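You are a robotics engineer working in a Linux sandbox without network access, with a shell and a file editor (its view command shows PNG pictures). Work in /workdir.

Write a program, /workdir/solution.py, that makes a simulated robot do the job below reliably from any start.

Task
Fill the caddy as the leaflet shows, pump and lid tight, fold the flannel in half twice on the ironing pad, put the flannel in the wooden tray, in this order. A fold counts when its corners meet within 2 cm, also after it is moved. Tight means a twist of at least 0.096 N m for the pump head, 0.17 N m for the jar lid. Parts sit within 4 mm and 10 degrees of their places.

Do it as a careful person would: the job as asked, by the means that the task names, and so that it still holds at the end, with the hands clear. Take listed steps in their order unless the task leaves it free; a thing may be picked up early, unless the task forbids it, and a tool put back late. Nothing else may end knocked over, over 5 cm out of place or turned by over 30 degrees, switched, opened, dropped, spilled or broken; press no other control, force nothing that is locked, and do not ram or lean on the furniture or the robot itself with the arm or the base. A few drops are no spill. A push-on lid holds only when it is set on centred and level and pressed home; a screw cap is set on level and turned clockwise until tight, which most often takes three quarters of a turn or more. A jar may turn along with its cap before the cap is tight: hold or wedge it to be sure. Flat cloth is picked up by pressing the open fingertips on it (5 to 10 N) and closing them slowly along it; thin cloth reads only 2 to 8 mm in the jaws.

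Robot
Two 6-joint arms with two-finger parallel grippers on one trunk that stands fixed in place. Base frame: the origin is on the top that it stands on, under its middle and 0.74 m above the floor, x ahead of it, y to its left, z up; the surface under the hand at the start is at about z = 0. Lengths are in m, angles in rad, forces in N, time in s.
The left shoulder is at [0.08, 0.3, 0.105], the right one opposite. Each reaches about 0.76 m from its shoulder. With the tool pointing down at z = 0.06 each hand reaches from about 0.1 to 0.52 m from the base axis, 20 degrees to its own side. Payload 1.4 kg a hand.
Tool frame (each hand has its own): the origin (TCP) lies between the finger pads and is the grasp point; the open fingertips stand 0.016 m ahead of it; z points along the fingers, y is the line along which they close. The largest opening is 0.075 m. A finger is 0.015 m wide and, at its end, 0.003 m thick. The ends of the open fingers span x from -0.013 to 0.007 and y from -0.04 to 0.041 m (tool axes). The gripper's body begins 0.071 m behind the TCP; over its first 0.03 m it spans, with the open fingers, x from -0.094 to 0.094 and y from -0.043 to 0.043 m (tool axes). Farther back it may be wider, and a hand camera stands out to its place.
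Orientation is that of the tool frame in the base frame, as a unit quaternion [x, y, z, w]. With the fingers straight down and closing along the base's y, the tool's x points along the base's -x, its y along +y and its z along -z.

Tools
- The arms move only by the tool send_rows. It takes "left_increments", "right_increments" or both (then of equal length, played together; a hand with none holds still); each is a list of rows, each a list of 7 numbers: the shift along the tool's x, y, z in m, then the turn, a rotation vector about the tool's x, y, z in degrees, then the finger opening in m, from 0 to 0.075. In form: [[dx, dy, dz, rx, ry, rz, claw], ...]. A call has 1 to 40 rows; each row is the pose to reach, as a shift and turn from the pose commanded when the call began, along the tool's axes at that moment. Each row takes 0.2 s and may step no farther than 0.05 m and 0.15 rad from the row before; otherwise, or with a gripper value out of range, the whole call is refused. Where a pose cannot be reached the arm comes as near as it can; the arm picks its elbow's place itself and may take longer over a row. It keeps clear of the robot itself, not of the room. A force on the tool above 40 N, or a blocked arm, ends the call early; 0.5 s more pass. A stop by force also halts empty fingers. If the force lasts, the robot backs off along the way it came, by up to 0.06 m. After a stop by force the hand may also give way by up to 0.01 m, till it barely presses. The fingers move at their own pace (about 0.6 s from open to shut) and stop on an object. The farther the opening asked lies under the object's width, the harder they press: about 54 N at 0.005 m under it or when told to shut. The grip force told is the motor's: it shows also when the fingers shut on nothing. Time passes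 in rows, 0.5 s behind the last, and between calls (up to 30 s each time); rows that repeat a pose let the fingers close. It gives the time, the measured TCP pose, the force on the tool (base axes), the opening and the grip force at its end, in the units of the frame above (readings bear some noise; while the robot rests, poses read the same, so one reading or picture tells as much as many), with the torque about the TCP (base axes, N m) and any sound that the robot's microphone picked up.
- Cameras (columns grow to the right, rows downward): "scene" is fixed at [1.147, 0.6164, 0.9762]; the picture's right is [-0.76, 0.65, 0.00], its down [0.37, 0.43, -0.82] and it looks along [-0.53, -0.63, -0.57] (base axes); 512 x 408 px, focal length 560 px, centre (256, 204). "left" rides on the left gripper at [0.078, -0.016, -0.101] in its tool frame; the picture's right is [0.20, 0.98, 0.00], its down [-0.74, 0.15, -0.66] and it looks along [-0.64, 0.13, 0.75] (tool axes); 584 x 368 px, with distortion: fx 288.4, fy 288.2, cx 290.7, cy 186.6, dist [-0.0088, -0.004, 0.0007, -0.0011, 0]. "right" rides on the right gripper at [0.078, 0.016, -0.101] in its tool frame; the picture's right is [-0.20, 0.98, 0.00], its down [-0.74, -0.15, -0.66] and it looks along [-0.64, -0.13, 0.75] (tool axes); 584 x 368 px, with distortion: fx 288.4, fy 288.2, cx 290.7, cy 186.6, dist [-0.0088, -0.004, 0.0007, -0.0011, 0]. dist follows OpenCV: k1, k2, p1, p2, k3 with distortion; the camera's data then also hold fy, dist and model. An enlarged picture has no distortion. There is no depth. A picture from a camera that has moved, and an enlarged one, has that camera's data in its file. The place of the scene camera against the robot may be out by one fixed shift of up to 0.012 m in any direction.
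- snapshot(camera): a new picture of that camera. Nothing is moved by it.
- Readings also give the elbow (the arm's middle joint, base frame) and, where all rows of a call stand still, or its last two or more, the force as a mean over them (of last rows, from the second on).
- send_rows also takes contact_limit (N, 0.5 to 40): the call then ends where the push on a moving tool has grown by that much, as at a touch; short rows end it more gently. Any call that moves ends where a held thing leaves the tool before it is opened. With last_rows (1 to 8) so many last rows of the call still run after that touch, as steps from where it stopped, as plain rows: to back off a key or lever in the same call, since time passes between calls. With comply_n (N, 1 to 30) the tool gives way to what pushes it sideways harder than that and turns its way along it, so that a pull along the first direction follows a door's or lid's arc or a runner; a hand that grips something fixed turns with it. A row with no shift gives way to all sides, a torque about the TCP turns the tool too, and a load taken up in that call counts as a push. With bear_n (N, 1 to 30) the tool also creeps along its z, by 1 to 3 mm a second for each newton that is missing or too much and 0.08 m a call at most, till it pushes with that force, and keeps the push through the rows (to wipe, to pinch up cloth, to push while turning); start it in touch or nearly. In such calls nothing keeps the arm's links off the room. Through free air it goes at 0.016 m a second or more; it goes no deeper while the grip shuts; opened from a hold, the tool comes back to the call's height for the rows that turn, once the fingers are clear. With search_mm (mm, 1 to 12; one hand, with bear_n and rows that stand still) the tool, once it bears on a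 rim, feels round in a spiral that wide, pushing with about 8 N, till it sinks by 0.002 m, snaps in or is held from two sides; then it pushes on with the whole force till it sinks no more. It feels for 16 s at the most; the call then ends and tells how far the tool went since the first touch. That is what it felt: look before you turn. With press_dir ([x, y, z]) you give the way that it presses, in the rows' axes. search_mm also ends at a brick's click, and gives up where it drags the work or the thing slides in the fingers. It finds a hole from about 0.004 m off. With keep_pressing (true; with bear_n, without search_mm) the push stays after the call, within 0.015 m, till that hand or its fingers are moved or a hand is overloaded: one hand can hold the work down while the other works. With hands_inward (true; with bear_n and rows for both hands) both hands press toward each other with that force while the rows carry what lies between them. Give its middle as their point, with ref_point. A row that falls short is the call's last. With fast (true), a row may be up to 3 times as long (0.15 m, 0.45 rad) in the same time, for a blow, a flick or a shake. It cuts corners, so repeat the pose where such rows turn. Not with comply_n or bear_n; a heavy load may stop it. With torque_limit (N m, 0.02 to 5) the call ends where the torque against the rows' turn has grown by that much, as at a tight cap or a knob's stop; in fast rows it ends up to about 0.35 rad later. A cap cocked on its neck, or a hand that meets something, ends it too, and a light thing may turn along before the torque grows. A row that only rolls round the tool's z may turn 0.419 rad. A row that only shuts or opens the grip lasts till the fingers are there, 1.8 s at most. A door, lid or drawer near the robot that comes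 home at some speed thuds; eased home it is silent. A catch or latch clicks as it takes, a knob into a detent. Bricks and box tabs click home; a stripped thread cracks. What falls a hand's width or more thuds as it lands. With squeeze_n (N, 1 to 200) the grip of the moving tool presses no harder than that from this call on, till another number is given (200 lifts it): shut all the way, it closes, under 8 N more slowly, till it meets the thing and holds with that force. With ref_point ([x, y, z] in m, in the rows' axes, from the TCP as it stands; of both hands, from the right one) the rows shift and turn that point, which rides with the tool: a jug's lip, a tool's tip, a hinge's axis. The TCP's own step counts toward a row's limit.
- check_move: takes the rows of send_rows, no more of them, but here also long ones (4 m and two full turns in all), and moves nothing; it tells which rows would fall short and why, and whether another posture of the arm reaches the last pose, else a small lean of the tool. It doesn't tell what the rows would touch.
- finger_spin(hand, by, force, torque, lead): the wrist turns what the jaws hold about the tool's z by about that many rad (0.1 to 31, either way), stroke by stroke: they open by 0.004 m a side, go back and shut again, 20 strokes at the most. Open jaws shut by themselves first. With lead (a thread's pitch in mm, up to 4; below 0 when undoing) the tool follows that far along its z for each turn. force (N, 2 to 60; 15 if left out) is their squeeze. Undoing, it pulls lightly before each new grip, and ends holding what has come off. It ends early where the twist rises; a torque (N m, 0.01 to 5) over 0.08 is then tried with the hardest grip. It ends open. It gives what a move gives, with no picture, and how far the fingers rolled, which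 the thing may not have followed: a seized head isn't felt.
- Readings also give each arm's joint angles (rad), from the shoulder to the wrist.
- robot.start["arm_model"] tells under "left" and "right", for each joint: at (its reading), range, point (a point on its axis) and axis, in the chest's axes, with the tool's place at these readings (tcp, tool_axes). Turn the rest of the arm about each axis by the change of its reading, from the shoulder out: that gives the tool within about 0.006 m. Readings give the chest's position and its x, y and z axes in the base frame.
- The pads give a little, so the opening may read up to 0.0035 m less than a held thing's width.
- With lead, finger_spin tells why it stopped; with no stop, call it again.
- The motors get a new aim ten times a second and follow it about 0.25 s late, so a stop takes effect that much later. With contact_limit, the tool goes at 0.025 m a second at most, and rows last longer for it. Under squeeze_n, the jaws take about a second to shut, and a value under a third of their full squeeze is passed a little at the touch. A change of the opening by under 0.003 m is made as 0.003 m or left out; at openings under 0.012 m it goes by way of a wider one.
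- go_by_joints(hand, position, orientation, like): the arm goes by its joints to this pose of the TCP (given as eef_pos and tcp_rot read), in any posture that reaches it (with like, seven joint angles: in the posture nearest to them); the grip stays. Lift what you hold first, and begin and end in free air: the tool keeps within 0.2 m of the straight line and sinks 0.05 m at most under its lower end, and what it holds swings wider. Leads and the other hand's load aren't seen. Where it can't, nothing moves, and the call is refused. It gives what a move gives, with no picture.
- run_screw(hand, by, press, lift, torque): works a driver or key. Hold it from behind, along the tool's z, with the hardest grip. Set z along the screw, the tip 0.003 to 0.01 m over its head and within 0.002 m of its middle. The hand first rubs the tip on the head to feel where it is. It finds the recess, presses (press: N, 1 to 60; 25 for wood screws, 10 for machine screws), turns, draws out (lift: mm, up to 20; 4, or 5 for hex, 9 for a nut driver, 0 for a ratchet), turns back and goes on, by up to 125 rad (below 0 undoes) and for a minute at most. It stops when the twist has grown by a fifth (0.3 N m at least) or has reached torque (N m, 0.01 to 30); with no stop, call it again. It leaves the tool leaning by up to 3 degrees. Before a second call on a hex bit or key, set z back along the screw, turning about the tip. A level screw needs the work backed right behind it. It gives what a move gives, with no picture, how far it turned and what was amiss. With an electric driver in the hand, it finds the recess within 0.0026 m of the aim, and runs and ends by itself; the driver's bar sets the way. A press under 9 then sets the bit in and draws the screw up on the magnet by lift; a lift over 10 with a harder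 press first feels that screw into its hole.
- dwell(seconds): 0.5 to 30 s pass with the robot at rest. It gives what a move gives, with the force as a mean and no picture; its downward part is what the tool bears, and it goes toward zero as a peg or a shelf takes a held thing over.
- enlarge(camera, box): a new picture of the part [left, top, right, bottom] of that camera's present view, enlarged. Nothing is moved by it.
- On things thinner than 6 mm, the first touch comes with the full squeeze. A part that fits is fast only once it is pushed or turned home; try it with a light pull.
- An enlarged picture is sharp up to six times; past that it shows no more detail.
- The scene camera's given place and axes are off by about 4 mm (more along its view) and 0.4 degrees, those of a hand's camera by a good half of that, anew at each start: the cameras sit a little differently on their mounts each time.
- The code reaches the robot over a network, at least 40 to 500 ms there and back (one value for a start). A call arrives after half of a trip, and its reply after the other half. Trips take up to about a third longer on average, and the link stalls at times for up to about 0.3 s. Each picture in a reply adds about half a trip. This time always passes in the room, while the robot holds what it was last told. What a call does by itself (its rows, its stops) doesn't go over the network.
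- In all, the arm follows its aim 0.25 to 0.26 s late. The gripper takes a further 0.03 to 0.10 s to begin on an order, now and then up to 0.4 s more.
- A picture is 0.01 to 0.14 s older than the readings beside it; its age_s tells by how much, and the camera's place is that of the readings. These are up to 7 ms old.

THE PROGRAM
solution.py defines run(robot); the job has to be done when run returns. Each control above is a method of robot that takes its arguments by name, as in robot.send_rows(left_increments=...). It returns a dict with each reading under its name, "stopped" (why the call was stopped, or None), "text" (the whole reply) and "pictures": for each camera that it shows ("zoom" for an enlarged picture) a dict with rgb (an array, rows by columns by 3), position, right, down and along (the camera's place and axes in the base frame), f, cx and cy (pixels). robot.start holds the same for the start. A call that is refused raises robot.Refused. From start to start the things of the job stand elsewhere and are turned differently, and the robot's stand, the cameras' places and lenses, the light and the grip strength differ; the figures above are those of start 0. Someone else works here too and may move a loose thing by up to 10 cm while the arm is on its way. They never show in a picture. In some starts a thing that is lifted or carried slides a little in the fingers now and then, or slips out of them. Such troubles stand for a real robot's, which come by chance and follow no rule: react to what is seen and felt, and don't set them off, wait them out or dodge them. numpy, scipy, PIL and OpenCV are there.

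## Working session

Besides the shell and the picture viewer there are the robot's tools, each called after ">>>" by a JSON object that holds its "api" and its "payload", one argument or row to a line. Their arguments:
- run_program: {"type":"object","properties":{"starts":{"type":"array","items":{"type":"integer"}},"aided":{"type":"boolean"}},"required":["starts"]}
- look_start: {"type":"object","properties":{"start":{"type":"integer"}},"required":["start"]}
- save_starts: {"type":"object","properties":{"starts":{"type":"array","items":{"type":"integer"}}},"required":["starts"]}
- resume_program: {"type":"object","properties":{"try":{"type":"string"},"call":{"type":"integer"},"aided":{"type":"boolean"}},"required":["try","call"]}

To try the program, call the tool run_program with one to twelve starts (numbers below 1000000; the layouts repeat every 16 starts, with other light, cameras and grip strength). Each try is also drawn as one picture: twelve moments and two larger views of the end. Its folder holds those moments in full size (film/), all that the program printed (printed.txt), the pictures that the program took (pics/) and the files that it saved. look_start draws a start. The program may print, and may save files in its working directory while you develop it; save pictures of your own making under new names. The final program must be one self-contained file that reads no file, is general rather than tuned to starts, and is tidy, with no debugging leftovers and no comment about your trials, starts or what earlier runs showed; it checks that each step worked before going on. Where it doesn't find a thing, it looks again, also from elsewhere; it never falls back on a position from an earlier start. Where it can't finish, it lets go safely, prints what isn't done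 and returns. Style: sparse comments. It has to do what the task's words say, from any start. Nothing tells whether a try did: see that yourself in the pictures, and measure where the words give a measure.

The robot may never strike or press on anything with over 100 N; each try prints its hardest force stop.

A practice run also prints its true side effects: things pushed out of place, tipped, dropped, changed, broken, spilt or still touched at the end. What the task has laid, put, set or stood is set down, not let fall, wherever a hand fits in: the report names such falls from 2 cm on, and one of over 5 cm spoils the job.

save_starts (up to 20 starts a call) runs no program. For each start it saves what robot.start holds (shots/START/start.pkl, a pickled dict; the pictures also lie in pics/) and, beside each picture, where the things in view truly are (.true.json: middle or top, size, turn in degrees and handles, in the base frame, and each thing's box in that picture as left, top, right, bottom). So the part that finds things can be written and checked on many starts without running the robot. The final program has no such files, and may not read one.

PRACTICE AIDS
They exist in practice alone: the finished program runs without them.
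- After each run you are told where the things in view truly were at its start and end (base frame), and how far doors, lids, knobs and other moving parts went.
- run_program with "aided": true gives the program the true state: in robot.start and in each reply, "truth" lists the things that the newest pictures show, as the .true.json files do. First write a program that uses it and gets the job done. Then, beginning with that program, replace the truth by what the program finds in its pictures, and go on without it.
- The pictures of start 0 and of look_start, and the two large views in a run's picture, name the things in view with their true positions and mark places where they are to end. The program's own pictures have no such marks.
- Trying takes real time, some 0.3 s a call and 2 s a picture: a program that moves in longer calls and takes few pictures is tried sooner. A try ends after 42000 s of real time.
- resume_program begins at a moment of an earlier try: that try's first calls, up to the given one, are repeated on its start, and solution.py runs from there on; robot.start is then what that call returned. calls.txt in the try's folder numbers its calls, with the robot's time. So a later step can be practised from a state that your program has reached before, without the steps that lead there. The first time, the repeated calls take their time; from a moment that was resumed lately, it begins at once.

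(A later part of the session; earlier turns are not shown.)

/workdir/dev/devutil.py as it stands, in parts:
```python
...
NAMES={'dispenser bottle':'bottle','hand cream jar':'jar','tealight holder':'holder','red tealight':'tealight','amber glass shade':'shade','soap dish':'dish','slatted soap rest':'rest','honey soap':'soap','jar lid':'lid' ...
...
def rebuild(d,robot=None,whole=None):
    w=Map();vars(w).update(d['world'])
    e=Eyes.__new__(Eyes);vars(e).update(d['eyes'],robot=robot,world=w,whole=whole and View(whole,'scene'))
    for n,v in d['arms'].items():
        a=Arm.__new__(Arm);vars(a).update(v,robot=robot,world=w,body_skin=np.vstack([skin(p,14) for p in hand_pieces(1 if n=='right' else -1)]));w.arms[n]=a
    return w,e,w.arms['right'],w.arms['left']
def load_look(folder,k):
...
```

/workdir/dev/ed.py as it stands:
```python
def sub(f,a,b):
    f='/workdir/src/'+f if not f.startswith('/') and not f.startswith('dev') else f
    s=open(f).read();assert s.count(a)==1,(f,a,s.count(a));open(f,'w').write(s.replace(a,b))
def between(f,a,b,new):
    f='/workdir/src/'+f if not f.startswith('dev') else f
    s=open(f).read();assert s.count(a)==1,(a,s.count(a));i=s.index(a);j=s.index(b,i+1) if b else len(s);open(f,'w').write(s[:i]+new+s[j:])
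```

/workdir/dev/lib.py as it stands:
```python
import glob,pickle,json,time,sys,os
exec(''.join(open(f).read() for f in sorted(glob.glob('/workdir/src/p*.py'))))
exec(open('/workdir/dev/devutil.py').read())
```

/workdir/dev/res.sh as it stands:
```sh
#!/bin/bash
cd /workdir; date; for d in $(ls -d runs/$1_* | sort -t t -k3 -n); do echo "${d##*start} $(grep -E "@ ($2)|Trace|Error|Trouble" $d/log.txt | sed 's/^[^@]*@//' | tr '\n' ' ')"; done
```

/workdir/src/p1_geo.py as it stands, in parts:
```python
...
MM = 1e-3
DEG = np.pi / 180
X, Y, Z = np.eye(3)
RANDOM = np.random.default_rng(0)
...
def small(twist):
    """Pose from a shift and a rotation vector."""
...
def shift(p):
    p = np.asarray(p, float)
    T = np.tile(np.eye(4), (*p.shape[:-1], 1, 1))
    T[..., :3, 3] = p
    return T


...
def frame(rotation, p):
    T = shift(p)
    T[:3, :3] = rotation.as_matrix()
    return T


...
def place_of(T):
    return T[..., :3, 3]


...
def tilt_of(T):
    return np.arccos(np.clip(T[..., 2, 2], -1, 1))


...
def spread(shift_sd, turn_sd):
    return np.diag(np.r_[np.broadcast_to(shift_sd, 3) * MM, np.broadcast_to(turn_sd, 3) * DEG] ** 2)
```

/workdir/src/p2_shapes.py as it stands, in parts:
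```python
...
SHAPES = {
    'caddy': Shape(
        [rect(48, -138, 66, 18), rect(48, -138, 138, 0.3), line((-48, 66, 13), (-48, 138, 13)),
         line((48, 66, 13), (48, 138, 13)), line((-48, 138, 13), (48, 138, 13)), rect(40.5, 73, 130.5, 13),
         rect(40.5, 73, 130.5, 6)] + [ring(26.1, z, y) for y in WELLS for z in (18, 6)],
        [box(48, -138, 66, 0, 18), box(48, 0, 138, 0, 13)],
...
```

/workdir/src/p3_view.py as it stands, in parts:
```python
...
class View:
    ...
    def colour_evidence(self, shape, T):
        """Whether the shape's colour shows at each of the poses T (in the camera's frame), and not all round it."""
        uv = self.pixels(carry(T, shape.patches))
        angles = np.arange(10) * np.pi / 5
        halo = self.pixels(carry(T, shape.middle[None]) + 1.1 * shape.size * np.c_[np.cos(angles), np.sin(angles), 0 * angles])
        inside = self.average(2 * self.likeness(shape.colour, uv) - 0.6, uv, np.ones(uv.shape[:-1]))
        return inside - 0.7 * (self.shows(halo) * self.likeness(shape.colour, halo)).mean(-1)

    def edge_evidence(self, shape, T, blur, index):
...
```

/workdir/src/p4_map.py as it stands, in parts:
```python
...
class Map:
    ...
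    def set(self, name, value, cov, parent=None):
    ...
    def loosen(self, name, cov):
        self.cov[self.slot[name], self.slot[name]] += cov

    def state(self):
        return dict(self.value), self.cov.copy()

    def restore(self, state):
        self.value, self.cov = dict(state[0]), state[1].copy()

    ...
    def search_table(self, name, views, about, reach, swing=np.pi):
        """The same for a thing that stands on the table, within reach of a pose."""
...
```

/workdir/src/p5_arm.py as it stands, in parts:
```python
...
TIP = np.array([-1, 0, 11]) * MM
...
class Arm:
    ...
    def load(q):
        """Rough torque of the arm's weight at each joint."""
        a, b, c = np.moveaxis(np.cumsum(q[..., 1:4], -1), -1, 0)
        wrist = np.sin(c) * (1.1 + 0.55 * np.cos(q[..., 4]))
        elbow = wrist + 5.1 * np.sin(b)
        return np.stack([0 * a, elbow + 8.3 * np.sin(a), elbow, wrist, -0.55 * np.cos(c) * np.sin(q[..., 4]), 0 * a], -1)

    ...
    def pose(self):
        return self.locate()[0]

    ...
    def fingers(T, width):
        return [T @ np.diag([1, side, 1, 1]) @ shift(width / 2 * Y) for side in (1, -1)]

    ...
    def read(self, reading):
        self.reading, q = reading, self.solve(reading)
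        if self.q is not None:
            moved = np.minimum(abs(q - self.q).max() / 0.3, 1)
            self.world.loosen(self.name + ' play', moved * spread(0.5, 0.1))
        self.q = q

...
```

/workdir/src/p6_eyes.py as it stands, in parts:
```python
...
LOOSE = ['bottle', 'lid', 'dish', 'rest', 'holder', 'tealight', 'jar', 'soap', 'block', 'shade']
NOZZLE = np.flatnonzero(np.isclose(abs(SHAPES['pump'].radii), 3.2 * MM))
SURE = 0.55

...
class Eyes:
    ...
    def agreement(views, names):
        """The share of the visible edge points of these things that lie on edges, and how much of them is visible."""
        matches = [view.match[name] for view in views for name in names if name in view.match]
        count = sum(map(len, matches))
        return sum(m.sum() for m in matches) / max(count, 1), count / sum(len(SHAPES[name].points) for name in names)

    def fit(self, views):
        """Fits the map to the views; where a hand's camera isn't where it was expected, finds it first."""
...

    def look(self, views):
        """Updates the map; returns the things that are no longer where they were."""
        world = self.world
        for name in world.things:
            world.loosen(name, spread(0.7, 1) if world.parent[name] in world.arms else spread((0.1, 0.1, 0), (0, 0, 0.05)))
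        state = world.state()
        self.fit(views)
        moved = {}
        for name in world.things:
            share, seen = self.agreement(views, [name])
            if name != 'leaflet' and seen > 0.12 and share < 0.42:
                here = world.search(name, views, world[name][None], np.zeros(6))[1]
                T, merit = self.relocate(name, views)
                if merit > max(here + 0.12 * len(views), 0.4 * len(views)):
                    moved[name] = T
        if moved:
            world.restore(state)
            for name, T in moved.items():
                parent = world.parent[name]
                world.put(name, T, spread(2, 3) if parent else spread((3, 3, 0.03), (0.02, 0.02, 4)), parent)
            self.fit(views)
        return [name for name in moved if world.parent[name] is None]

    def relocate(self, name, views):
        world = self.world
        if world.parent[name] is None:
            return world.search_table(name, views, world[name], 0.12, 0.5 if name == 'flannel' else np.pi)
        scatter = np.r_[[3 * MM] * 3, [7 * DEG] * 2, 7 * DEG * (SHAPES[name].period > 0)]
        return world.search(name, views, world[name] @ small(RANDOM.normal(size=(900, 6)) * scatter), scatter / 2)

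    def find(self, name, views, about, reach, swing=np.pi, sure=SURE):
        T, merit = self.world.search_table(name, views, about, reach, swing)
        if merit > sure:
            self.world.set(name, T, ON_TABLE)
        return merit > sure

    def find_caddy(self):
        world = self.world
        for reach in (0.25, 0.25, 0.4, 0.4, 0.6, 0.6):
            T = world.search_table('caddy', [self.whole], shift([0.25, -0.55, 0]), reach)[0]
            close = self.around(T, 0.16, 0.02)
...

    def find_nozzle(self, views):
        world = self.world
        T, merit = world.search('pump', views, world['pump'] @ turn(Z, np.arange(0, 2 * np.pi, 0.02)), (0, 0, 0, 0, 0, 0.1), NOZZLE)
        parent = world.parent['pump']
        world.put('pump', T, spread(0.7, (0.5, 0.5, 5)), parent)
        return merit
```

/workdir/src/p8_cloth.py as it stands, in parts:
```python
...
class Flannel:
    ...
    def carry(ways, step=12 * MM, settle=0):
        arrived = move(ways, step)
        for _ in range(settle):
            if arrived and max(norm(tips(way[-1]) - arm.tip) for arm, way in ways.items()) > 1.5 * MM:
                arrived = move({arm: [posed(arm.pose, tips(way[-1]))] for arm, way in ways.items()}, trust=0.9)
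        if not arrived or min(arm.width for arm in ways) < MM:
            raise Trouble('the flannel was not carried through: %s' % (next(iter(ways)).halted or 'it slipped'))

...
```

```bash
cd /workdir; cat dev/h2.py; cat dev/h1.py; grep -h "@ LOW" runs/033_*/log.txt | head -30; sed -n 1,107p src/p1_geo.py | grep -A1 "^def \|^[A-Z]" | grep -v "^--" | head -90
```

```text
exec(open('/workdir/dev/lib.py').read())
def err(w,name,truth,T):
    t={NAMES.get(n,'pump' if n=='pump head' else n):t for n,t in truth.items()};c=t['caddy']['centre']
    off=carry(w['caddy'],.009*Z[None])[0]-c
    if name=='pump': return np.r_[0,0,(T[2,3]+.04-t[name]['foot_top_z'][1])*1000]
    return (carry(T,t[name]['size'][2]/2*Z[None])[0]-t[name]['centre']-off)*1000
for d in sys.argv[1:]:
    last=None;run=0
    for f in sorted(glob.glob('runs/%s/look*.pkl'%d)):
        k=int(f[-7:-4]);D=pickle.load(open(f,'rb'));name=D['state']['arms']['right']['held']
        run=run+1 if name==last else 0 if True else 0;last=name
        if not name or run>1: continue
        w,e,R,L,vs,truth=load_look('runs/'+d,k);w.loosen(name,spread(.7,1));e.fit(vs);share,seen=e.agreement(vs,[name])
        here=w.search(name,vs,w[name][None],np.zeros(6))[1];grip=w['right']@shift(TIP)
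        guesses=grip@small(RANDOM.normal(size=(1500,6))*np.r_[np.array([7,.5,7])*MM,np.array([1.5,8,1.5])*DEG])@inv(grip)@w[name]
        T,merit=w.search(name,vs,guesses,np.r_[[1.5*MM]*3,[2*DEG]*3]);dd=between(w[name],T)
        print(d,k,name,'share %.2f seen %.2f here %.2f gain %.2f'%(share,seen,here,merit-here),'moved %.1f %.0f'%(norm(dd[:3])*1000,norm(dd[3:])/DEG),'err %.1f -> %.1f'%(norm(err(w,name,truth,w[name])),norm(err(w,name,truth,T))),flush=True)
exec(open('/workdir/dev/lib.py').read())
import re
def low(R,w,name):
    P=np.vstack([carry(F,np.array(FINGER[0])*MM) for F in R.fingers(R.pose,R.width)]);return carry(inv(w[name]),P)[:,2].min()*1000
for arg in sys.argv[1:]:
  d,name,ks=arg.split(':');base=PARTS[name].base;print(arg)
  for k in eval(ks):
    D=pickle.load(open('runs/%s/look%03d.pkl'%(d,k),'rb'));w,e,R,L,vs,truth=load_look('runs/'+d,k);b=low(R,w,name);e.look(vs)
    T={NAMES.get(n,'pump' if n=='pump head' else n):t for n,t in truth.items()}
    rel=inv(upright(w[base]@seat_of(name)))@w[name]
    s=(shift(np.array(T[base]['centre'])*[1,1,0])@turn(Z,np.radians(T[base]['yaw']-90))@seat_of(name))[:3,3]
    print(k,'map',(rel[:3,3]*1000).round(1),'t%.1f'%(tilt_of(rel)/DEG),'true',((np.array(T[name]['centre'])-s)[:2]*1000).round(),np.array(T[name]['foot_top_z'])*1000,'t',T[name]['tilt'],'map foot %.1f'%(w[name][2,3]*1000),'finger over foot %.1f -> %.1f'%(b,low(R,w,name)),'pitch %.0f'%(180-tilt_of(R.pose)/DEG))
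[41 69] @ LOW bottle off0.0 FAIL [ 0.7 -2.2 10.7] tilt0.5 35s [230,-615]90
[66 105] @ LOW bottle off0.3 OK [-0.9 -1.   0.4] tilt0.3 34s [230,-615]90
[108 164] @ LOW pump off0.0 OK [ 0.6 -0.   5.8] tilt0.5 29s [230,-615]90
[45 75] @ LOW jar off0.0 OK [-0.2 -1.8 -0.8] tilt0.4 39s [180,-665]90
[81 125] @ LOW lid off0.0 OK [-0.4 -0.5  5.9] tilt1.3 25s [180,-665]90
[44 63] @ LOW bottle off0.0 OK [0.6 0.1 0.7] tilt0.3 34s [180,-665]90
[75 100] @ LOW pump off0.0 FAIL [-0.2 -1.6 11.8] tilt0.8 13s [180,-665]90
[97 125] @ LOW pump off0.2 OK [-0.1 -1.3  5.7] tilt0.9 23s [180,-664]90
[29 48] @ LOW bottle off0.0 FAIL [-0.  -1.2 13. ] tilt0.4 16s [230,-615]90
[54 89] @ LOW bottle off0.9 FAIL [-0.7  1.6 12.4] tilt0.1 38s [230,-615]90
[80 129] @ LOW bottle off0.6 OK [ 0.4 -1.1  1.3] tilt0.4 38s [230,-615]90
[111 176] @ LOW pump off0.0 FAIL [-0.1 -0.5 11.7] tilt0.4 16s [230,-615]90
[125 197] @ LOW pump off0.8 OK [-0.2  1.6  5.5] tilt1.2 18s [230,-615]90
[41 63] @ LOW jar off0.0 OK [0.8 0.3 1.6] tilt0.2 28s [230,-615]90
[68 96] @ LOW lid off0.0 OK [ 0.8 -0.8  6.1] tilt0.9 10s [230,-615]90
[41 62] @ LOW jar off0.0 OK [ 0.6  0.3 -1.2] tilt0.3 27s [180,-665]90
[81 118] @ LOW lid off0.0 FAIL [-0.1 -0.   7.1] tilt0.3 32s [180,-665]90
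[108 154] @ LOW lid off0.3 OK [ 0.5 -0.5 -1.5] tilt0.2 34s [180,-665]90
Edge models of the things are fitted to the scene and hand pictures in one filter, which also
learns how far the arms' readings are off. Every move is planned against that map.
MM = 1e-3
DEG = np.pi / 180
X, Y, Z = np.eye(3)
RANDOM = np.random.default_rng(0)

def unit(v):
    return v / np.maximum(norm(v, axis=-1, keepdims=True), 1e-12)
def wrap(angle, period=2 * np.pi):
    return (angle + period / 2) % period - period / 2
def small(twist):
    """Pose from a shift and a rotation vector."""
def shift(p):
    p = np.asarray(p, float)
def turn(axis, angle):
    return small(np.multiply.outer(angle, np.r_[0, 0, 0, axis]))
def frame(rotation, p):
    T = shift(p)
def between(A, B):
    """The twist, in A's axes, that takes A to B."""
def carry(T, points):
    return points @ np.swapaxes(T[..., :3, :3], -1, -2) + T[..., None, :3, 3]
def adjoint(T):
    R = T[:3, :3]
def place_of(T):
    return T[..., :3, 3]
def yaw_of(T):
    return np.arctan2(T[..., 1, 0] - T[..., 0, 1], T[..., 0, 0] + T[..., 1, 1])
def tilt_of(T):
    return np.arccos(np.clip(T[..., 2, 2], -1, 1))
def upright(T):
    return shift(place_of(T)) @ turn(Z, yaw_of(T))
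def raised(T, height):
    return shift(np.multiply.outer(height, Z)) @ T
def aimed(yaw, pitch):
    """Fingers down, then swung out by pitch toward the bearing yaw."""
def spread(shift_sd, turn_sd):
    return np.diag(np.r_[np.broadcast_to(shift_sd, 3) * MM, np.broadcast_to(turn_sd, 3) * DEG] ** 2)
```

```bash
cd /workdir; cat dev/lib.py; cat dev/d1.py; ls runs | sed 's/_start.*//' | uniq -c | tail -12 | tr '\n' ' '; grep -l "left the tool" runs/*/log.txt; du -sh runs; df -h . | tail -1
cat > dev/h3.py <<'E'
exec(open('/workdir/dev/lib.py').read())
for d in sys.argv[1:]:
    last=None
    for f in sorted(glob.glob('runs/%s/look*.pkl'%d)):
        k=int(f[-7:-4]);D=pickle.load(open(f,'rb'));name=D['state']['arms']['right']['held']
        if not name: continue
        w,e,R,L=rebuild(D['state']);t={NAMES.get(n,'pump' if n=='pump head' else n):t for n,t in D['truth'].items()}
        off=carry(w['caddy'],.009*Z[None])[0]-t['caddy']['centre']
        if name=='pump': continue
        err=np.array(t[name]['centre'])+off-carry(w[name],t[name]['size'][2]/2*Z[None])[0]
        if norm(err)>4*MM: print(d,k,name,'world',(err*1000).round(),'tool',(R.pose[:3,:3].T@err*1000).round(),'tilt true',t[name]['tilt'],'map %.0f'%(tilt_of(w[name])/DEG))
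E
python dev/h3.py $(cd runs; ls -d 031* 033*) | head -50
```

```text
import glob,pickle,json,time,sys,os
exec(''.join(open(f).read() for f in sorted(glob.glob('/workdir/src/p*.py'))))
exec(open('/workdir/dev/devutil.py').read())
exec(open('/workdir/dev/lib.py').read())
import os
for d in sorted(glob.glob('runs/0*')):
    if len(sys.argv)>1 and not any(a in d for a in sys.argv[1:]): continue
    prev=None;out=[]
    for f in sorted(glob.glob(d+'/look*.pkl')):
        try: D=pickle.load(open(f,'rb'))
        except Exception: continue
        T={n:np.r_[t.get('centre',t.get('top'))[:2],t.get('yaw',0)] for n,t in D['truth'].items()};held=[a.get('held') for a in D['state']['arms'].values()]
        if prev:
            for n in T:
                s=NAMES.get(n,n.split()[0])
                if n in prev and norm(T[n][:2]-prev[n][:2])>.012 and s not in held+ph and s!='flannel':
                    out.append('%s@%s%s y%.0f'%(s,f[-7:-4],((T[n]-prev[n])[:2]*1000).round().astype(int),T[n][2]-prev[n][2]))
        prev=T;ph=held
    if out: print(d[5:],' '.join(out)[:200])
      1 022      12 023       8 024      12 025      12 026      12 027      12 028      12 029      10 030      12 031       3 032       6 033 runs/011_start1/log.txt
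runs/013_start1/log.txt
runs/018_start0/log.txt
runs/020_start0/log.txt
runs/020_start11/log.txt
runs/020_start4/log.txt
runs/020_start5/log.txt
runs/020_start6/log.txt
runs/023_start1/log.txt
runs/023_start10/log.txt
runs/023_start11/log.txt
runs/023_start4/log.txt
runs/023_start6/log.txt
runs/024_start0/log.txt
runs/024_start4/log.txt
runs/025_start1/log.txt
runs/025_start10/log.txt
runs/025_start7/log.txt
runs/025_start8/log.txt
runs/026_start0/log.txt
runs/026_start6/log.txt
runs/027_start3/log.txt
5.1G	runs
/dev/vda        252G  6.7G   75G   9% /
031_start0 45 jar world [-8. -1.  1.] tool [ 6.  4. -1.] tilt true 1 map 1
031_start0 46 jar world [-5.  1.  1.] tool [ 4.  4. -1.] tilt true 6 map 7
031_start0 48 jar world [-2.  4.  1.] tool [-0.  4. -1.] tilt true 5 map 8
031_start0 54 lid world [-3.  5. -2.] tool [ 6.  2. -2.] tilt true 1 map 1
031_start0 55 lid world [-4.  2.  1.] tool [ 3. -1. -3.] tilt true 8 map 7
031_start0 56 lid world [-1.  4.  2.] tool [ 1.  3. -3.] tilt true 8 map 8
031_start0 57 lid world [-2.  3.  2.] tool [ 2.  0. -4.] tilt true 8 map 8
031_start0 58 lid world [-3.  3.  2.] tool [ 2.  0. -4.] tilt true 7 map 8
031_start0 59 lid world [-3.  3.  3.] tool [ 1.  0. -5.] tilt true 1 map 0
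031_start0 60 lid world [-1. -2.  4.] tool [-4.  1. -1.] tilt true 0 map 1
031_start0 64 lid world [-8.  7.  1.] tool [ -4. -10.   1.] tilt true 4 map 3
031_start10 23 dish world [-4.  1. -1.] tool [ 4.  1. -2.] tilt true 1 map 0
031_start2 65 lid world [-5.  6.  3.] tool [-1. -7. -4.] tilt true 5 map 3
031_start2 70 lid world [-6.  6.  2.] tool [-1. -8. -2.] tilt true 6 map 2
031_start2 74 lid world [-3.  3.  1.] tool [-1. -4. -1.] tilt true 3 map 2
031_start2 78 lid world [-11.  14.   2.] tool [  1. -17.  -5.] tilt true 6 map 5
031_start3 59 lid world [-3.  6.  1.] tool [-1. -7. -2.] tilt true 2 map 2
031_start3 63 lid world [-10.  16.   4.] tool [ -4. -18.  -4.] tilt true 6 map 3
031_start3 68 lid world [ 8. 25. -2.] tool [ 22.  -1. -14.] tilt true 1 map 2
031_start3 72 lid world [-6. 26.  0.] tool [ 16. -16. -14.] tilt true 10 map 3
031_start3 77 lid world [7. 9. 4.] tool [ 9.  3. -7.] tilt true 3 map 2
031_start3 81 lid world [ 1. 32.  4.] tool [ 16. -17. -22.] tilt true 5 map 5
031_start3 89 lid world [-2. 29.  5.] tool [ 12. -19. -18.] tilt true 2 map 7
031_start5 20 lid world [-3. 10.  0.] tool [  3. -10.  -4.] tilt true 2 map 3
031_start6 6 jar world [-0. -0. -8.] tool [-0.  0.  8.] tilt true 4 map 1
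031_start6 36 dish world [-9. -9. -3.] tool [-8.  1. 10.] tilt true 7 map 3
031_start6 37 dish world [-10.  -9.   0.] tool [-10.   0.  10.] tilt true 3 map 1
031_start6 38 dish world [-9. -7.  0.] tool [-9. -1.  8.] tilt true 3 map 0
031_start6 39 dish world [-8. -9.  0.] tool [-9.  1.  8.] tilt true 3 map 0
031_start6 44 dish world [-10.  -1.   0.] tool [10. -1. -0.] tilt true 0 map 1
031_start6 45 dish world [-9.  0.  1.] tool [ 9.  0. -1.] tilt true 1 map 1
031_start6 46 dish world [-8.  0.  0.] tool [ 8.  0. -0.] tilt true 0 map 0
031_start6 47 dish world [-7.  0. -0.] tool [7. 0. 0.] tilt true 0 map 0
031_start6 48 dish world [-8.  1. -1.] tool [8. 1. 1.] tilt true 0 map 0
031_start6 49 dish world [-7.  1. -1.] tool [7. 1. 1.] tilt true 0 map 0
031_start6 50 dish world [-8. -2. -0.] tool [ 8. -2.  1.] tilt true 5 map 5
031_start6 51 dish world [-7.  0. -0.] tool [7. 0. 1.] tilt true 5 map 5
031_start6 52 dish world [-7.  0. -1.] tool [7. 0. 1.] tilt true 5 map 5
031_start6 53 dish world [-8. -0. -1.] tool [ 8. -0.  1.] tilt true 1 map 0
031_start6 54 dish world [-6. -1. -1.] tool [ 6. -1.  1.] tilt true 5 map 5
031_start6 55 dish world [-7. -1. -0.] tool [ 7. -1.  0.] tilt true 6 map 5
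031_start6 56 dish world [-8.  1.  0.] tool [8. 1. 0.] tilt true 1 map 0
031_start6 57 dish world [-7. -2. -1.] tool [ 7. -2.  1.] tilt true 5 map 4
031_start6 58 dish world [-8. -1. -0.] tool [ 8. -1.  1.] tilt true 5 map 5
031_start6 59 dish world [-8. -0.  0.] tool [ 8. -0. -0.] tilt true 2 map 0
031_start6 60 dish world [-8. -2. -0.] tool [ 8. -2.  0.] tilt true 5 map 4
031_start6 61 dish world [-7. -0. -0.] tool [ 7. -0.  0.] tilt true 5 map 5
031_start6 62 dish world [-8. -1. -0.] tool [ 8. -1.  0.] tilt true 5 map 5
031_start6 63 dish world [-8.  1. -1.] tool [8. 1. 0.] tilt true 1 map 0
031_start6 64 dish world [-8. -2. -0.] tool [ 8. -1.  0.] tilt true 5 map 5
```

```bash
cd /workdir; cp -r src src_bak_033; cat > /tmp/e.py <<'E'
exec(open('/workdir/dev/ed.py').read())
between('p6_eyes.py','    def look(self, views):','    def find(self','''    def look(self, views):
        """Updates the map; returns the loose things that are no longer where they were."""
        world, moved = self.world, []
        for name in world.things:
            world.loosen(name, spread(0.7, 1) if world.parent[name] in world.arms else spread((0.1, 0.1, 0), (0, 0, 0.05)))
        before = world.state()
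        self.fit(views)
        for name in world.things:
            parent, (share, seen) = world.parent[name], self.agreement(views, [name])
            if name == 'leaflet' or parent in SHAPES or seen < 0.12 or share > (0.66 if parent else 0.45):
                continue
            was = world.value[name]
            for T in self.slides(name, views) if parent else self.shifts(name, views):
                world.restore(before)
                world.set(name, T, spread(1.5, 2) if parent else spread((3, 3, 0.03), (0.02, 0.02, 4)), parent)
                trial = world.state()
                self.fit(views)
                now, shown = self.agreement(views, [name])
                if now * min(1.3 * shown / seen, 1) > max(share + 0.08, 0.5):
                    before, share = trial, now
                    moved += [name] * (not parent and norm(place_of(world.value[name]) - place_of(was)) > 3 * MM)
            world.restore(before)
            self.fit(views)
        return moved

    def shifts(self, name, views):
        """Where a thing that was moved on the table may be now."""
        world = self.world
        return [world.search_table(name, views, world[name], reach, 0.5 if name == 'flannel' else np.pi)[0] for reach in (0.02, 0.12)]

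    def slides(self, name, views):
        """Where a part that slid between the fingers may be now, in the hand's frame."""
        world, shape, found = self.world, SHAPES[name], []
        twists = RANDOM.normal(size=(3000, 6)) * (9 * MM, 0, 9 * MM, 0, 4 * DEG, 0)
        poses = shift(TIP) @ small(twists) @ shift(-TIP) @ world.value[name]
        index = slice(None, None, max(1, len(shape.points) // 100))
        merit = sum(view.edge_evidence(shape, inv(view.T) @ world[world.parent[name]] @ poses, 2, index) for view in views)
        for _ in range(4):
            found.append(poses[merit.argmax()])
            merit[norm(place_of(poses) - place_of(found[-1]), axis=1) < 3.5 * MM] = -np.inf
        return found

''')
between('p6_eyes.py','    def find_nozzle',None,'')
sub('p6_eyes.py',"NOZZLE = np.flatnonzero(np.isclose(abs(SHAPES['pump'].radii), 3.2 * MM))\n",'')
E
python /tmp/e.py
cat > dev/h4.py <<'E'
exec(open('/workdir/dev/lib.py').read())
rng=np.random.default_rng(1)
def terr(w,name,truth):
    t={NAMES.get(n,'pump' if n=='pump head' else n):t for n,t in truth.items()};off=carry(w['caddy'],.009*Z[None])[0]-t['caddy']['centre']
    if name=='pump': return abs(w[name][2,3]+.04-t[name]['foot_top_z'][1])*1000
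    return norm(np.array(t[name]['centre'])+off-carry(w[name],t[name]['size'][2]/2*Z[None])[0])*1000
for d in sys.argv[1:]:
    last=None;run=0
    for f in sorted(glob.glob('runs/%s/look*.pkl'%d)):
        k=int(f[-7:-4]);D=pickle.load(open(f,'rb'));name=D['state']['arms']['right']['held']
        run=run+1 if name==last else 0;last=name
        if not name or run!=1: continue
        t0=time.time()
        w,e,R,L,vs,truth=load_look('runs/'+d,k);st=w.state();w.loosen(name,spread(.7,1));e.fit(vs);s0=e.agreement(vs,[name]);e0=terr(w,name,truth);w.restore(st)
        m=e.look(vs);s1=e.agreement(vs,[name]);e1=terr(w,name,truth);ref=w[name];out=[]
        for j in range(2):
            w.restore(st);a=rng.uniform(0,2*np.pi);r=rng.uniform(5,14)*MM
            w.value[name]=shift(TIP)@small(np.array([r*np.cos(a),0,r*np.sin(a),0,rng.normal()*3*DEG,0]))@shift(-TIP)@w.value[name]
            e.look(vs);out.append('%.0f->%.1f(%.2f)'%(r*1000,norm(place_of(w[name])-place_of(ref))*1000,e.agreement(vs,[name])[0]))
        print(d[4:],k,name,'sh %.2f/%.2f err %.1f'%(*s0,e0),'-> %.2f err %.1f'%(s1[0],e1) if abs(e1-e0)>.3 else '',m or '','|',*out,'%.0fs'%(time.time()-t0),flush=True)
E
(timeout 550 python dev/h4.py 031_start6 031_start1 > /tmp/o1 2>&1 &  timeout 550 python dev/h4.py 031_start4 031_start7 > /tmp/o2 2>&1; wait); cat /tmp/o1 /tmp/o2
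```

```text
start6 6 jar sh 0.42/0.62 err 7.0 -> 0.71 err 3.1  | 14->0.2(0.70) 8->4.5(0.62) 8s
start6 29 dish sh 0.65/0.94 err 1.4   | 9->0.1(0.66) 12->3.5(0.63) 9s
Traceback (most recent call last):
  File "/workdir/dev/h4.py", line 15, in <module>
    m=e.look(vs);s1=e.agreement(vs,[name]);e1=terr(w,name,truth);ref=w[name];out=[]
  File "<string>", line 1182, in look
TypeError: can't multiply sequence by non-int of type 'numpy.bool'
start4 6 jar sh 0.70/0.44 err 1.8   | 14->0.3(0.73) 8->2.9(0.81) 7s
start4 14 lid sh 0.87/0.09 err 0.6   | 9->8.8(0.00) 12->26.3(0.59) 5s
```

```bash
cd /workdir; cat > /tmp/e.py <<'E'
exec(open('/workdir/dev/ed.py').read())
sub('p6_eyes.py',"""                    moved += [name] * (not parent and norm(place_of(world.value[name]) - place_of(was)) > 3 * MM)
""","""                    if not parent and norm(between(was, world.value[name])[:3]) > 3 * MM:
                        moved.append(name)
""")
E
python /tmp/e.py; cat /tmp/o2 | tail -3; ls runs/031_start4/look*.pkl runs/031_start7/look*.pkl runs/031_start1/look*.pkl | wc -l; for d in runs/031_*; do echo -n "$d:$(ls $d/look*.pkl | wc -l) "; done
(timeout 550 python dev/h4.py 031_start6 031_start1 031_start10 > /tmp/o1 2>&1 &  timeout 550 python dev/h4.py 031_start7 031_start8 031_start9 031_start11 033_start0 033_start1 > /tmp/o2 2>&1; wait); cat /tmp/o1 /tmp/o2
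```

```text
start4 6 jar sh 0.70/0.44 err 1.8   | 14->0.3(0.73) 8->2.9(0.81) 7s
start4 14 lid sh 0.87/0.09 err 0.6   | 9->8.8(0.00) 12->26.3(0.59) 5s
50
runs/031_start0:67 runs/031_start1:28 runs/031_start10:91 runs/031_start11:91 runs/031_start13:80 runs/031_start2:86 runs/031_start3:94 runs/031_start4:22 runs/031_start5:23 runs/031_start6:76 runs/031_start8:55 runs/031_start9:64 start6 6 jar sh 0.42/0.62 err 7.0 -> 0.71 err 3.1  | 14->0.2(0.70) 8->4.5(0.62) 8s
start6 29 dish sh 0.65/0.94 err 1.4   | 9->0.1(0.66) 12->3.5(0.63) 13s
start6 37 dish sh 0.48/0.35 err 14.4 -> 0.77 err 3.8 ['block'] | 12->3.5(0.82) 6->0.7(0.63) 47s
start6 45 dish sh 0.52/0.70 err 8.5 -> 0.64 err 15.7  | 7->5.4(0.56) 9->4.1(0.58) 10s
start1 6 bottle sh 0.81/0.57 err 1.6   | 12->0.2(0.81) 6->0.1(0.80) 5s
start1 15 pump sh 0.88/0.70 err 0.4   | 11->0.1(0.85) 13->13.5(0.70) 4s
start10 6 jar sh 0.68/0.54 err 0.7   | 9->0.4(0.67) 13->0.7(0.62) 6s
start10 24 dish sh 0.82/0.38 err 2.3   | 13->0.2(0.80) 12->0.3(0.83) 7s
start10 33 dish sh 0.68/0.80 err 1.0   | 11->0.2(0.69) 12->0.2(0.68) 5s
start10 54 rest sh 0.92/0.80 err 0.2   | 13->0.0(0.92) 9->0.1(0.92) 11s
start10 69 soap sh 0.91/0.27 err 0.7   | 11->1.1(0.96) 8->6.9(0.69) 3s
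start10 76 holder sh 0.78/0.69 err 3.0   | 12->2.4(0.78) 9->0.4(0.80) 6s
start8 6 jar sh 0.67/0.48 err 1.4   | 14->0.2(0.63) 8->1.1(0.68) 6s
start8 23 dish sh 0.68/0.38 err 0.9   | 9->1.2(0.71) 12->12.4(0.59) 8s
start9 6 bottle sh 0.85/0.55 err 1.0   | 12->0.0(0.85) 6->0.0(0.85) 6s
start9 22 holder sh 0.69/0.46 err 1.2   | 7->1.4(0.69) 9->1.1(0.70) 7s
start9 37 tealight sh 0.89/0.44 err 0.7  ['shade'] | 12->0.5(0.91) 6->6.4(0.61) 16s
start11 6 bottle sh 0.79/0.48 err 1.9   | 11->0.1(0.78) 13->0.1(0.80) 13s
start11 42 holder sh 0.82/0.45 err 1.0   | 9->0.2(0.78) 13->1.3(0.60) 7s
start11 60 tealight sh 1.00/0.44 err 1.1   | 13->25.6(0.66) 12->16.2(0.59) 7s
start0 6 bottle sh 0.85/0.63 err 0.9   | 11->0.2(0.84) 12->0.1(0.84) 6s
start0 20 pump sh 0.96/0.55 err 0.4   | 13->0.0(0.95) 9->0.2(0.93) 7s
start1 6 jar sh 0.64/0.40 err 1.2   | 11->0.3(0.63) 8->0.7(0.72) 8s
start1 15 lid sh 0.77/0.49 err 0.6   | 12->1.2(0.75) 9->0.2(0.78) 8sls: cannot access 'runs/031_start7/look*.pkl': No such file or directory
```

```bash
cd /workdir; grep -n "def " src/p6_eyes.py; sed -n '/    def look(self, views)/,/    def shifts/p' src/p6_eyes.py; ps aux | grep -c "dev/h4"
```

```text
21:def seat_of(name):
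29:    def __init__(self, robot, world):
34:    def zoom(self, points):
43:    def around(self, T, reach, height=0.06):
46:    def scene(self):
49:    def bench(self):
59:    def hand(self, arm):
65:    def agreement(views, names):
71:    def fit(self, views):
87:    def look(self, views):
113:    def shifts(self, name, views):
118:    def slides(self, name, views):
130:    def find(self, name, views, about, reach, swing=np.pi, sure=SURE):
136:    def find_caddy(self):
150:    def find_furniture(self, view):
164:    def find_parts(self, views):
173:    def forget_doubtful(self, views):
    def look(self, views):
        """Updates the map; returns the loose things that are no longer where they were."""
        world, moved = self.world, []
        for name in world.things:
            world.loosen(name, spread(0.7, 1) if world.parent[name] in world.arms else spread((0.1, 0.1, 0), (0, 0, 0.05)))
        before = world.state()
        self.fit(views)
        for name in world.things:
            parent, (share, seen) = world.parent[name], self.agreement(views, [name])
            if name == 'leaflet' or parent in SHAPES or seen < 0.12 or share > (0.66 if parent else 0.45):
                continue
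            was = world.value[name]
            for T in self.slides(name, views) if parent else self.shifts(name, views):
                world.restore(before)
                world.set(name, T, spread(1.5, 2) if parent else spread((3, 3, 0.03), (0.02, 0.02, 4)), parent)
                trial = world.state()
                self.fit(views)
                now, shown = self.agreement(views, [name])
                if now * min(1.3 * shown / seen, 1) > max(share + 0.08, 0.5):
                    before, share = trial, now
                    if not parent and norm(between(was, world.value[name])[:3]) > 3 * MM:
                        moved.append(name)
            world.restore(before)
            self.fit(views)
        return moved

    def shifts(self, name, views):
1
```

```bash
cd /workdir; cat > dev/h5.py <<'E'
exec(open('/workdir/dev/lib.py').read())
rng=np.random.default_rng(1);res=[]
for d in sys.argv[2:]:
    last=None;run=0
    for f in sorted(glob.glob('runs/%s/look*.pkl'%d)):
        k=int(f[-7:-4]);D=pickle.load(open(f,'rb'));name=D['state']['arms']['right']['held']
        run=run+1 if name==last else 0;last=name
        if not name or run not in(0,2): continue
        w,e,R,L,vs,truth=load_look('runs/'+d,k);st=w.state();w.loosen(name,spread(.7,1));e.fit(vs);s0=e.agreement(vs,[name])
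        if s0[0]<.62 or s0[1]<.15: continue
        ref=w.value[name];shape=SHAPES[name];index=slice(None,None,max(1,len(shape.points)//100))
        for j in range(2):
            a=rng.uniform(0,2*np.pi);r=rng.uniform(5,14)*MM
            v=shift(TIP)@small(np.array([r*np.cos(a),0,r*np.sin(a),0,rng.normal()*3*DEG,0]))@shift(-TIP)@ref
            tw=rng.normal(size=(3000,6))*(9*MM,0,9*MM,0,4*DEG,0);P=shift(TIP)@small(tw)@shift(-TIP)@v
            F=[[vv.edge_evidence(shape,inv(vv.T)@w['right']@P,b,index) for b in(1,2)]+[vv.colour_evidence(shape,inv(vv.T)@w['right']@P)] for vv in vs[:2]]
            res.append((name,d,k,np.array(F).reshape(6,-1),place_of(P)+P[:,:3,2]*shape.middle[2]-place_of(ref)-ref[:3,2]*shape.middle[2],tw))
pickle.dump(res,open(sys.argv[1],'wb'))
E
(timeout 550 python dev/h5.py /tmp/s1.pkl 031_start6 031_start1 031_start10 031_start13 031_start2 033_start2 >/tmp/o1 2>&1 &  timeout 550 python dev/h5.py /tmp/s2.pkl 031_start8 031_start9 031_start11 033_start0 033_start1 031_start3 > /tmp/o2 2>&1; wait); cat /tmp/o1 /tmp/o2
cat > dev/h6.py <<'E'
import pickle,numpy as np,collections
res=pickle.load(open('/tmp/s1.pkl','rb'))+pickle.load(open('/tmp/s2.pkl','rb'));print(len(res),collections.Counter(r[0] for r in res))
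for W in ([0,1,0,0,1,0],[1,0,0,1,0,0],[0,1,.5,0,1,.5],[0,1,1,0,1,1],[1,1,1,1,1,1],[1,1,2,1,1,2],[1,1,1,.5,.5,.5],[.5,.5,.5,1,1,1],[1,1,0,1,1,1],[1,1,1,1,1,0]):
  for pr in (0,.01):
    ranks=[];bad=[]
    for name,d,k,F,E,tw in res:
        m=np.array(W)@F/np.sum(np.array(W)[[0,1,3,4]])*2-pr*((tw[:,[0,2]]/.009)**2).sum(1)*3;rk=9
        for i in range(6):
            b=m.argmax()
            if np.linalg.norm(E[b])<.003: rk=i;break
            m[np.linalg.norm(E-E[b],axis=1)<.0035]=-9
        ranks.append(rk)
        if rk>2: bad.append(name)
    ranks=np.array(ranks);print(W,pr,[(ranks<=i).mean().round(2).item() for i in(0,1,2,3,5)],dict(collections.Counter(bad)))
E
python dev/h6.py
```

```text
156 Counter({'bottle': 32, 'lid': 26, 'jar': 22, 'pump': 22, 'dish': 18, 'holder': 16, 'tealight': 12, 'rest': 4, 'soap': 4})
[0, 1, 0, 0, 1, 0] 0 [0.83, 0.89, 0.91, 0.92, 0.95] {'dish': 2, 'lid': 5, 'tealight': 5, 'holder': 2}
[0, 1, 0, 0, 1, 0] 0.01 [0.83, 0.92, 0.94, 0.96, 0.97] {'dish': 2, 'lid': 5, 'bottle': 1, 'holder': 1, 'tealight': 1}
[1, 0, 0, 1, 0, 0] 0 [0.9, 0.95, 0.97, 0.98, 0.98] {'dish': 2, 'lid': 3}
[1, 0, 0, 1, 0, 0] 0.01 [0.91, 0.94, 0.98, 0.99, 0.99] {'dish': 2, 'lid': 1}
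[0, 1, 0.5, 0, 1, 0.5] 0 [0.67, 0.81, 0.85, 0.87, 0.9] {'dish': 4, 'jar': 1, 'rest': 1, 'lid': 6, 'holder': 6, 'tealight': 4, 'pump': 1}
[0, 1, 0.5, 0, 1, 0.5] 0.01 [0.71, 0.84, 0.88, 0.91, 0.93] {'dish': 3, 'jar': 2, 'lid': 6, 'holder': 3, 'bottle': 1, 'tealight': 2, 'pump': 1}
[0, 1, 1, 0, 1, 1] 0 [0.4, 0.51, 0.62, 0.67, 0.78] {'dish': 5, 'pump': 12, 'jar': 7, 'rest': 2, 'bottle': 10, 'holder': 8, 'lid': 11, 'tealight': 5}
[0, 1, 1, 0, 1, 1] 0.01 [0.44, 0.62, 0.7, 0.75, 0.84] {'dish': 4, 'pump': 7, 'jar': 6, 'rest': 2, 'bottle': 7, 'holder': 8, 'lid': 9, 'tealight': 4}
[1, 1, 1, 1, 1, 1] 0 [0.75, 0.9, 0.91, 0.92, 0.97] {'dish': 3, 'lid': 5, 'holder': 4, 'tealight': 1, 'pump': 1}
[1, 1, 1, 1, 1, 1] 0.01 [0.8, 0.91, 0.94, 0.96, 0.97] {'dish': 2, 'lid': 4, 'holder': 2, 'tealight': 1, 'pump': 1}
[1, 1, 2, 1, 1, 2] 0 [0.46, 0.62, 0.74, 0.76, 0.86] {'dish': 5, 'pump': 9, 'jar': 3, 'rest': 1, 'bottle': 5, 'holder': 8, 'lid': 8, 'tealight': 2}
[1, 1, 2, 1, 1, 2] 0.01 [0.57, 0.74, 0.79, 0.83, 0.92] {'dish': 4, 'jar': 3, 'rest': 1, 'bottle': 4, 'holder': 7, 'pump': 4, 'lid': 8, 'tealight': 1}
[1, 1, 1, 0.5, 0.5, 0.5] 0 [0.79, 0.9, 0.96, 0.97, 0.97] {'dish': 2, 'lid': 4, 'pump': 1}
[1, 1, 1, 0.5, 0.5, 0.5] 0.01 [0.85, 0.91, 0.96, 0.98, 0.98] {'dish': 2, 'lid': 4}
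[0.5, 0.5, 0.5, 1, 1, 1] 0 [0.63, 0.74, 0.79, 0.85, 0.9] {'dish': 4, 'jar': 4, 'pump': 4, 'lid': 6, 'holder': 6, 'tealight': 6, 'bottle': 2}
[0.5, 0.5, 0.5, 1, 1, 1] 0.01 [0.7, 0.81, 0.87, 0.92, 0.92] {'dish': 3, 'jar': 3, 'lid': 6, 'holder': 5, 'bottle': 1, 'tealight': 1, 'pump': 1}
[1, 1, 0, 1, 1, 1] 0 [0.81, 0.9, 0.94, 0.96, 0.98] {'dish': 4, 'lid': 4, 'holder': 2}
[1, 1, 0, 1, 1, 1] 0.01 [0.85, 0.92, 0.96, 0.98, 0.98] {'dish': 2, 'lid': 3, 'holder': 1}
[1, 1, 1, 1, 1, 0] 0 [0.81, 0.92, 0.94, 0.96, 0.97] {'dish': 2, 'lid': 6, 'holder': 1, 'tealight': 1}
[1, 1, 1, 1, 1, 0] 0.01 [0.86, 0.94, 0.95, 0.96, 0.97] {'dish': 2, 'lid': 5, 'tealight': 1}
```

```bash
cd /workdir; cat > /tmp/e.py <<'E'
exec(open('/workdir/dev/ed.py').read())
between('p6_eyes.py','    def look(self, views):','    def find(self','''    def look(self, views):
        """Updates the map; returns the loose things that are no longer where they were."""
        world, moved = self.world, []
        for name in world.things:
            world.loosen(name, spread(0.7, 1) if world.parent[name] in world.arms else spread((0.1, 0.1, 0), (0, 0, 0.05)))
        before = world.state()
        self.fit(views)
        for name in world.things:
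            was, parent, (share, seen) = world.value[name], world.parent[name], self.agreement(views, [name])
            if name == 'leaflet' or parent in SHAPES or seen < 0.12 or share > (0.9 if parent else 0.45):
                continue
            guesses = self.slides(name, views) if parent else self.shifts(name, views)
            for T in guesses:
                world.restore(before)
                world.set(name, T, spread(1.5, 2) if parent else spread((3, 3, 0.03), (0.02, 0.02, 4)), parent)
                trial = world.state()
                self.fit(views)
                now, shown = self.agreement(views, [name])
                if now * min(1.3 * shown / seen, 1) > max(share + 0.08, 0.5):
                    before, share = trial, now
            if guesses:
                world.restore(before)
                self.fit(views)
                if not parent and norm(between(was, world.value[name])[:3]) > 4 * MM:
                    moved.append(name)
        return moved

    def shifts(self, name, views):
        """Where a thing that was moved on the table may be now."""
        world, swing = self.world, 0.5 if name == 'flannel' else np.pi
        return [world.search_table(name, views, world[name], reach, swing)[0] for reach in (0.02, 0.12)]

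    def slides(self, name, views):
        """Other poses in the hand that the views allow, in case the part has slid between the fingers."""
        world, shape = self.world, SHAPES[name]
        draws = RANDOM.normal(size=(3000, 3)) * (np.arange(3000) > 0)[:, None]
        twists = draws[:, [0, 0, 1, 0, 2, 0]] * (9 * MM, 0, 9 * MM, 0, 4 * DEG, 0)
        poses = shift(TIP) @ small(twists) @ shift(-TIP) @ world.value[name]
        index = slice(None, None, max(1, len(shape.points) // 100))
        merit = sum(view.edge_evidence(shape, inv(view.T) @ world[world.parent[name]] @ poses, 1, index) for view in views)
        merit -= 0.03 * (draws[:, :2] ** 2).sum(1)
        middles, least, found = carry(poses, shape.middle[None])[:, 0], merit[0] - 0.05, [0]
        while len(found) < 4:
            merit[norm(middles - middles[found[-1]], axis=1) < 3.5 * MM] = -np.inf
            if merit.max() < least:
                break
            found.append(merit.argmax())
        return list(poses[found[1:]])

''')
E
python /tmp/e.py
(timeout 570 python dev/h4.py 031_start6 031_start1 031_start10 031_start13 > /tmp/o1 2>&1 &  timeout 570 python dev/h4.py 031_start8 031_start9 031_start11 033_start0 033_start1 031_start4 > /tmp/o2 2>&1; wait); cat /tmp/o1 /tmp/o2
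```

```text
start6 6 jar sh 0.42/0.62 err 7.0 -> 0.69 err 3.4  | 14->0.6(0.70) 8->5.7(0.64) 8s
start6 29 dish sh 0.65/0.94 err 1.4   | 9->0.0(0.65) 12->0.1(0.66) 9s
start6 37 dish sh 0.47/0.35 err 14.4 -> 0.76 err 1.7  | 12->0.8(0.84) 6->0.4(0.83) 41s
start6 45 dish sh 0.52/0.70 err 8.5 -> 0.74 err 0.9  | 7->3.1(0.69) 9->13.8(0.58) 8s
start1 6 bottle sh 0.81/0.57 err 1.6   | 12->0.1(0.80) 6->0.3(0.80) 6s
start1 15 pump sh 0.88/0.70 err 0.4   | 11->0.1(0.84) 13->0.1(0.88) 6s
start10 6 jar sh 0.68/0.54 err 0.7   | 9->0.2(0.67) 13->0.7(0.62) 6s
start10 24 dish sh 0.82/0.38 err 2.3   | 13->0.1(0.78) 12->0.5(0.75) 7s
start10 33 dish sh 0.68/0.80 err 1.0   | 11->0.0(0.68) 12->0.1(0.69) 6s
start10 54 rest sh 0.92/0.80 err 0.2  ['tealight'] | 13->0.3(0.93) 9->0.3(0.93) 11s
start10 69 soap sh 0.91/0.27 err 0.7   | 11->1.8(0.97) 8->2.4(0.93) 4s
start10 76 holder sh 0.78/0.69 err 3.0   | 12->0.3(0.79) 9->1.8(0.74) 6s
start13 7 bottle sh 0.84/0.64 err 0.6   | 10->0.2(0.79) 13->0.3(0.81) 3s
start13 26 holder sh 0.81/0.65 err 0.7   | 11->1.4(0.71) 7->0.0(0.81) 4s
start13 43 tealight sh 0.85/0.60 err 1.1   | 12->0.2(0.85) 8->0.3(0.90) 4s
start8 6 jar sh 0.67/0.48 err 1.4   | 14->3.0(0.67) 8->0.9(0.70) 6s
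start8 23 dish sh 0.68/0.38 err 0.9   | 9->3.3(0.76) 12->0.3(0.70) 7s
start9 6 bottle sh 0.85/0.55 err 1.0   | 12->0.0(0.85) 6->0.1(0.85) 5s
start9 22 holder sh 0.69/0.46 err 1.2   | 7->1.2(0.69) 9->1.0(0.64) 5s
start9 37 tealight sh 0.89/0.44 err 0.7   | 12->0.4(0.89) 6->0.4(0.89) 14s
start11 6 bottle sh 0.79/0.48 err 1.9   | 11->0.1(0.79) 13->0.2(0.79) 13s
start11 42 holder sh 0.82/0.45 err 1.0   | 9->0.2(0.82) 13->0.3(0.82) 6s
start11 60 tealight sh 1.00/0.44 err 1.1   | 13->0.6(1.00) 12->1.8(1.00) 7s
start0 6 bottle sh 0.85/0.63 err 0.9   | 11->0.2(0.83) 12->0.1(0.84) 6s
start0 20 pump sh 0.96/0.55 err 0.4   | 13->0.0(0.96) 9->0.2(0.93) 5s
start1 6 jar sh 0.64/0.40 err 1.2   | 11->2.9(0.64) 8->3.1(0.67) 5s
start1 15 lid sh 0.77/0.49 err 0.6   | 12->0.1(0.77) 9->1.6(0.79) 7s
start4 6 jar sh 0.70/0.44 err 1.8   | 10->0.5(0.70) 13->0.1(0.68) 7s
start4 14 lid sh 0.87/0.09 err 0.6   | 11->11.1(0.23) 7->6.3(0.00) 2s
```

```bash
cd /workdir; for s in 1 2; do grep -h "@ TW" runs/033_start$s/log.txt | sed 's/W \[[^]]*\] \[[^]]*\]//; s/dq \[[^]]*\]//' | cut -c1-150 | tail -11; done; python dev/d1.py 031_start10; sed -n '/^class Trouble/,/^$/p' src/p1_geo.py; grep -n "arm.press\|\.press(\|steal_up\|\.settle(\|\.miss(\|\.held" src/p8_cloth.py
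```

```text
[85 138] @ TW lid N4 157/180 sum 157  read [-1.1, 1.4, 0.6] 0.04  lid y18 z57 | y-127 t2 | dyaw 145 [180,-665]90
[101 169] @ TW lid N4 166/175 sum 323  read [-1.6, 0.9, 2.9] 0.05  lid y-158 z55 | y-136 t1 | dyaw 338 [180,-665]90
[117 200] @ TW lid N4 165/175 sum 488  read [-2.1, 1.2, 3.2] 0.04  lid y27 z53 | y-146 t1 | dyaw 173 [180,-665]90
[133 231] @ TW lid N4 27/175 sum 515  read [-3.4, 3.6, 2.9] 0.12  lid y-149 z53 | y66 t1 | dyaw 145 [180,-665]90
[148 255] @ TW lid N12 8/35 sum 523  read [-2.1, -4.5, 11.9] 0.28  lid y177 z53 | y40 t1 | dyaw 137 [180,-665]90
[151 262] @ TW lid N18 5/35 sum 528  read [-1.7, -0.4, 17.8] 0.23  lid y142 z52 | y9 t0 | dyaw 133 [180,-665]90
[154 269] @ TW lid N24 3/35 sum 531  read [-2.0, 2.5, 20.4] 0.25  lid y108 z52 | y-21 t0 | dyaw 129 [180,-665]90
[157 276] @ TW lid N30 5/35 sum 536  read [-2.0, -0.3, 24.3] 0.27  lid y73 z52 | y-51 t0 | dyaw 124 [180,-665]90
[160 284] @ TW lid N34 2/35 sum 538  read [-3.9, 2.3, 26.6] 0.43  lid y39 z52 | y-84 t0 | dyaw 123 [180,-665]90
[175 311] @ TW lid N24 0/35 sum 538  read [-0.7, -1.9, 20.7] 0.2  lid y4 z52 | y-119 t0 | dyaw 123 [180,-664]90
[178 317] @ TW lid N12 -1/35 sum 537  read [-1.0, -0.4, 9.9] 0.1  lid y-32 z52 | y-154 t0 | dyaw 122 [180,-664]90
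[174 299] @ TW pump N8 149/150 sum 483  read [2.9, -4.7, 8.6] -0.02  pump y-46 z133 | y84 t0 | dyaw 230 [230,-615]90
[190 326] @ TW pump N8 59/60 sum 542  read [-3.2, 3.4, 5.3] 0.05  pump y-106 z133 | y83 t0 | dyaw 171 [230,-615]90
[205 358] @ TW pump N8 149/150 sum 691  read [-1.5, 3.0, 3.9] 0.02  pump y104 z132 | y82 t1 | dyaw 22 [230,-615]90
[220 389] @ TW pump N8 23/150 sum 714  read [-1.4, 1.6, 4.6] 0.05  pump y-45 z131 | y-43 t0 | dyaw 358 [230,-615]90
[235 413] @ TW pump N12 6/35 sum 720  read [-2.2, 2.3, 10.6] 0.1  pump y-80 z132 | y-73 t1 | dyaw 353 [230,-615]90
[250 441] @ TW pump N18 0/35 sum 720  read [-0.3, -3.8, 17.0] 0.34  pump y-109 z132 | y-102 t1 | dyaw 353 [230,-615]90
[253 449] @ TW pump N24 0/35 sum 720  read [-1.0, -2.5, 20.5] 0.21  pump y-141 z131 | y-134 t1 | dyaw 353 [230,-615]90
[256 457] @ TW pump N30 -1/35 sum 719  read [-2.7, -0.9, 23.5] 0.26  pump y-162 z131 | y-155 t0 | dyaw 353 [230,-614]90
[259 466] @ TW pump N34 1/35 sum 720  read [-1.3, -1.4, 30.8] 0.34  pump y164 z132 | y171 t1 | dyaw 353 [229,-613]89
[274 494] @ TW pump N24 0/35 sum 720  read [-1.5, 0.5, 20.7] 0.2  pump y133 z133 | y140 t2 | dyaw 353 [229,-613]89
[290 527] @ TW pump N12 0/35 sum 720  read [-1.1, -2.9, 10.2] 0.2  pump y104 z131 | y111 t1 | dyaw 353 [229,-614]89
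class Trouble(Exception):
    """A step did not work out."""

108:            arm.settle(raised(T, 6 * MM), END, 0.7 * MM, 2)
```

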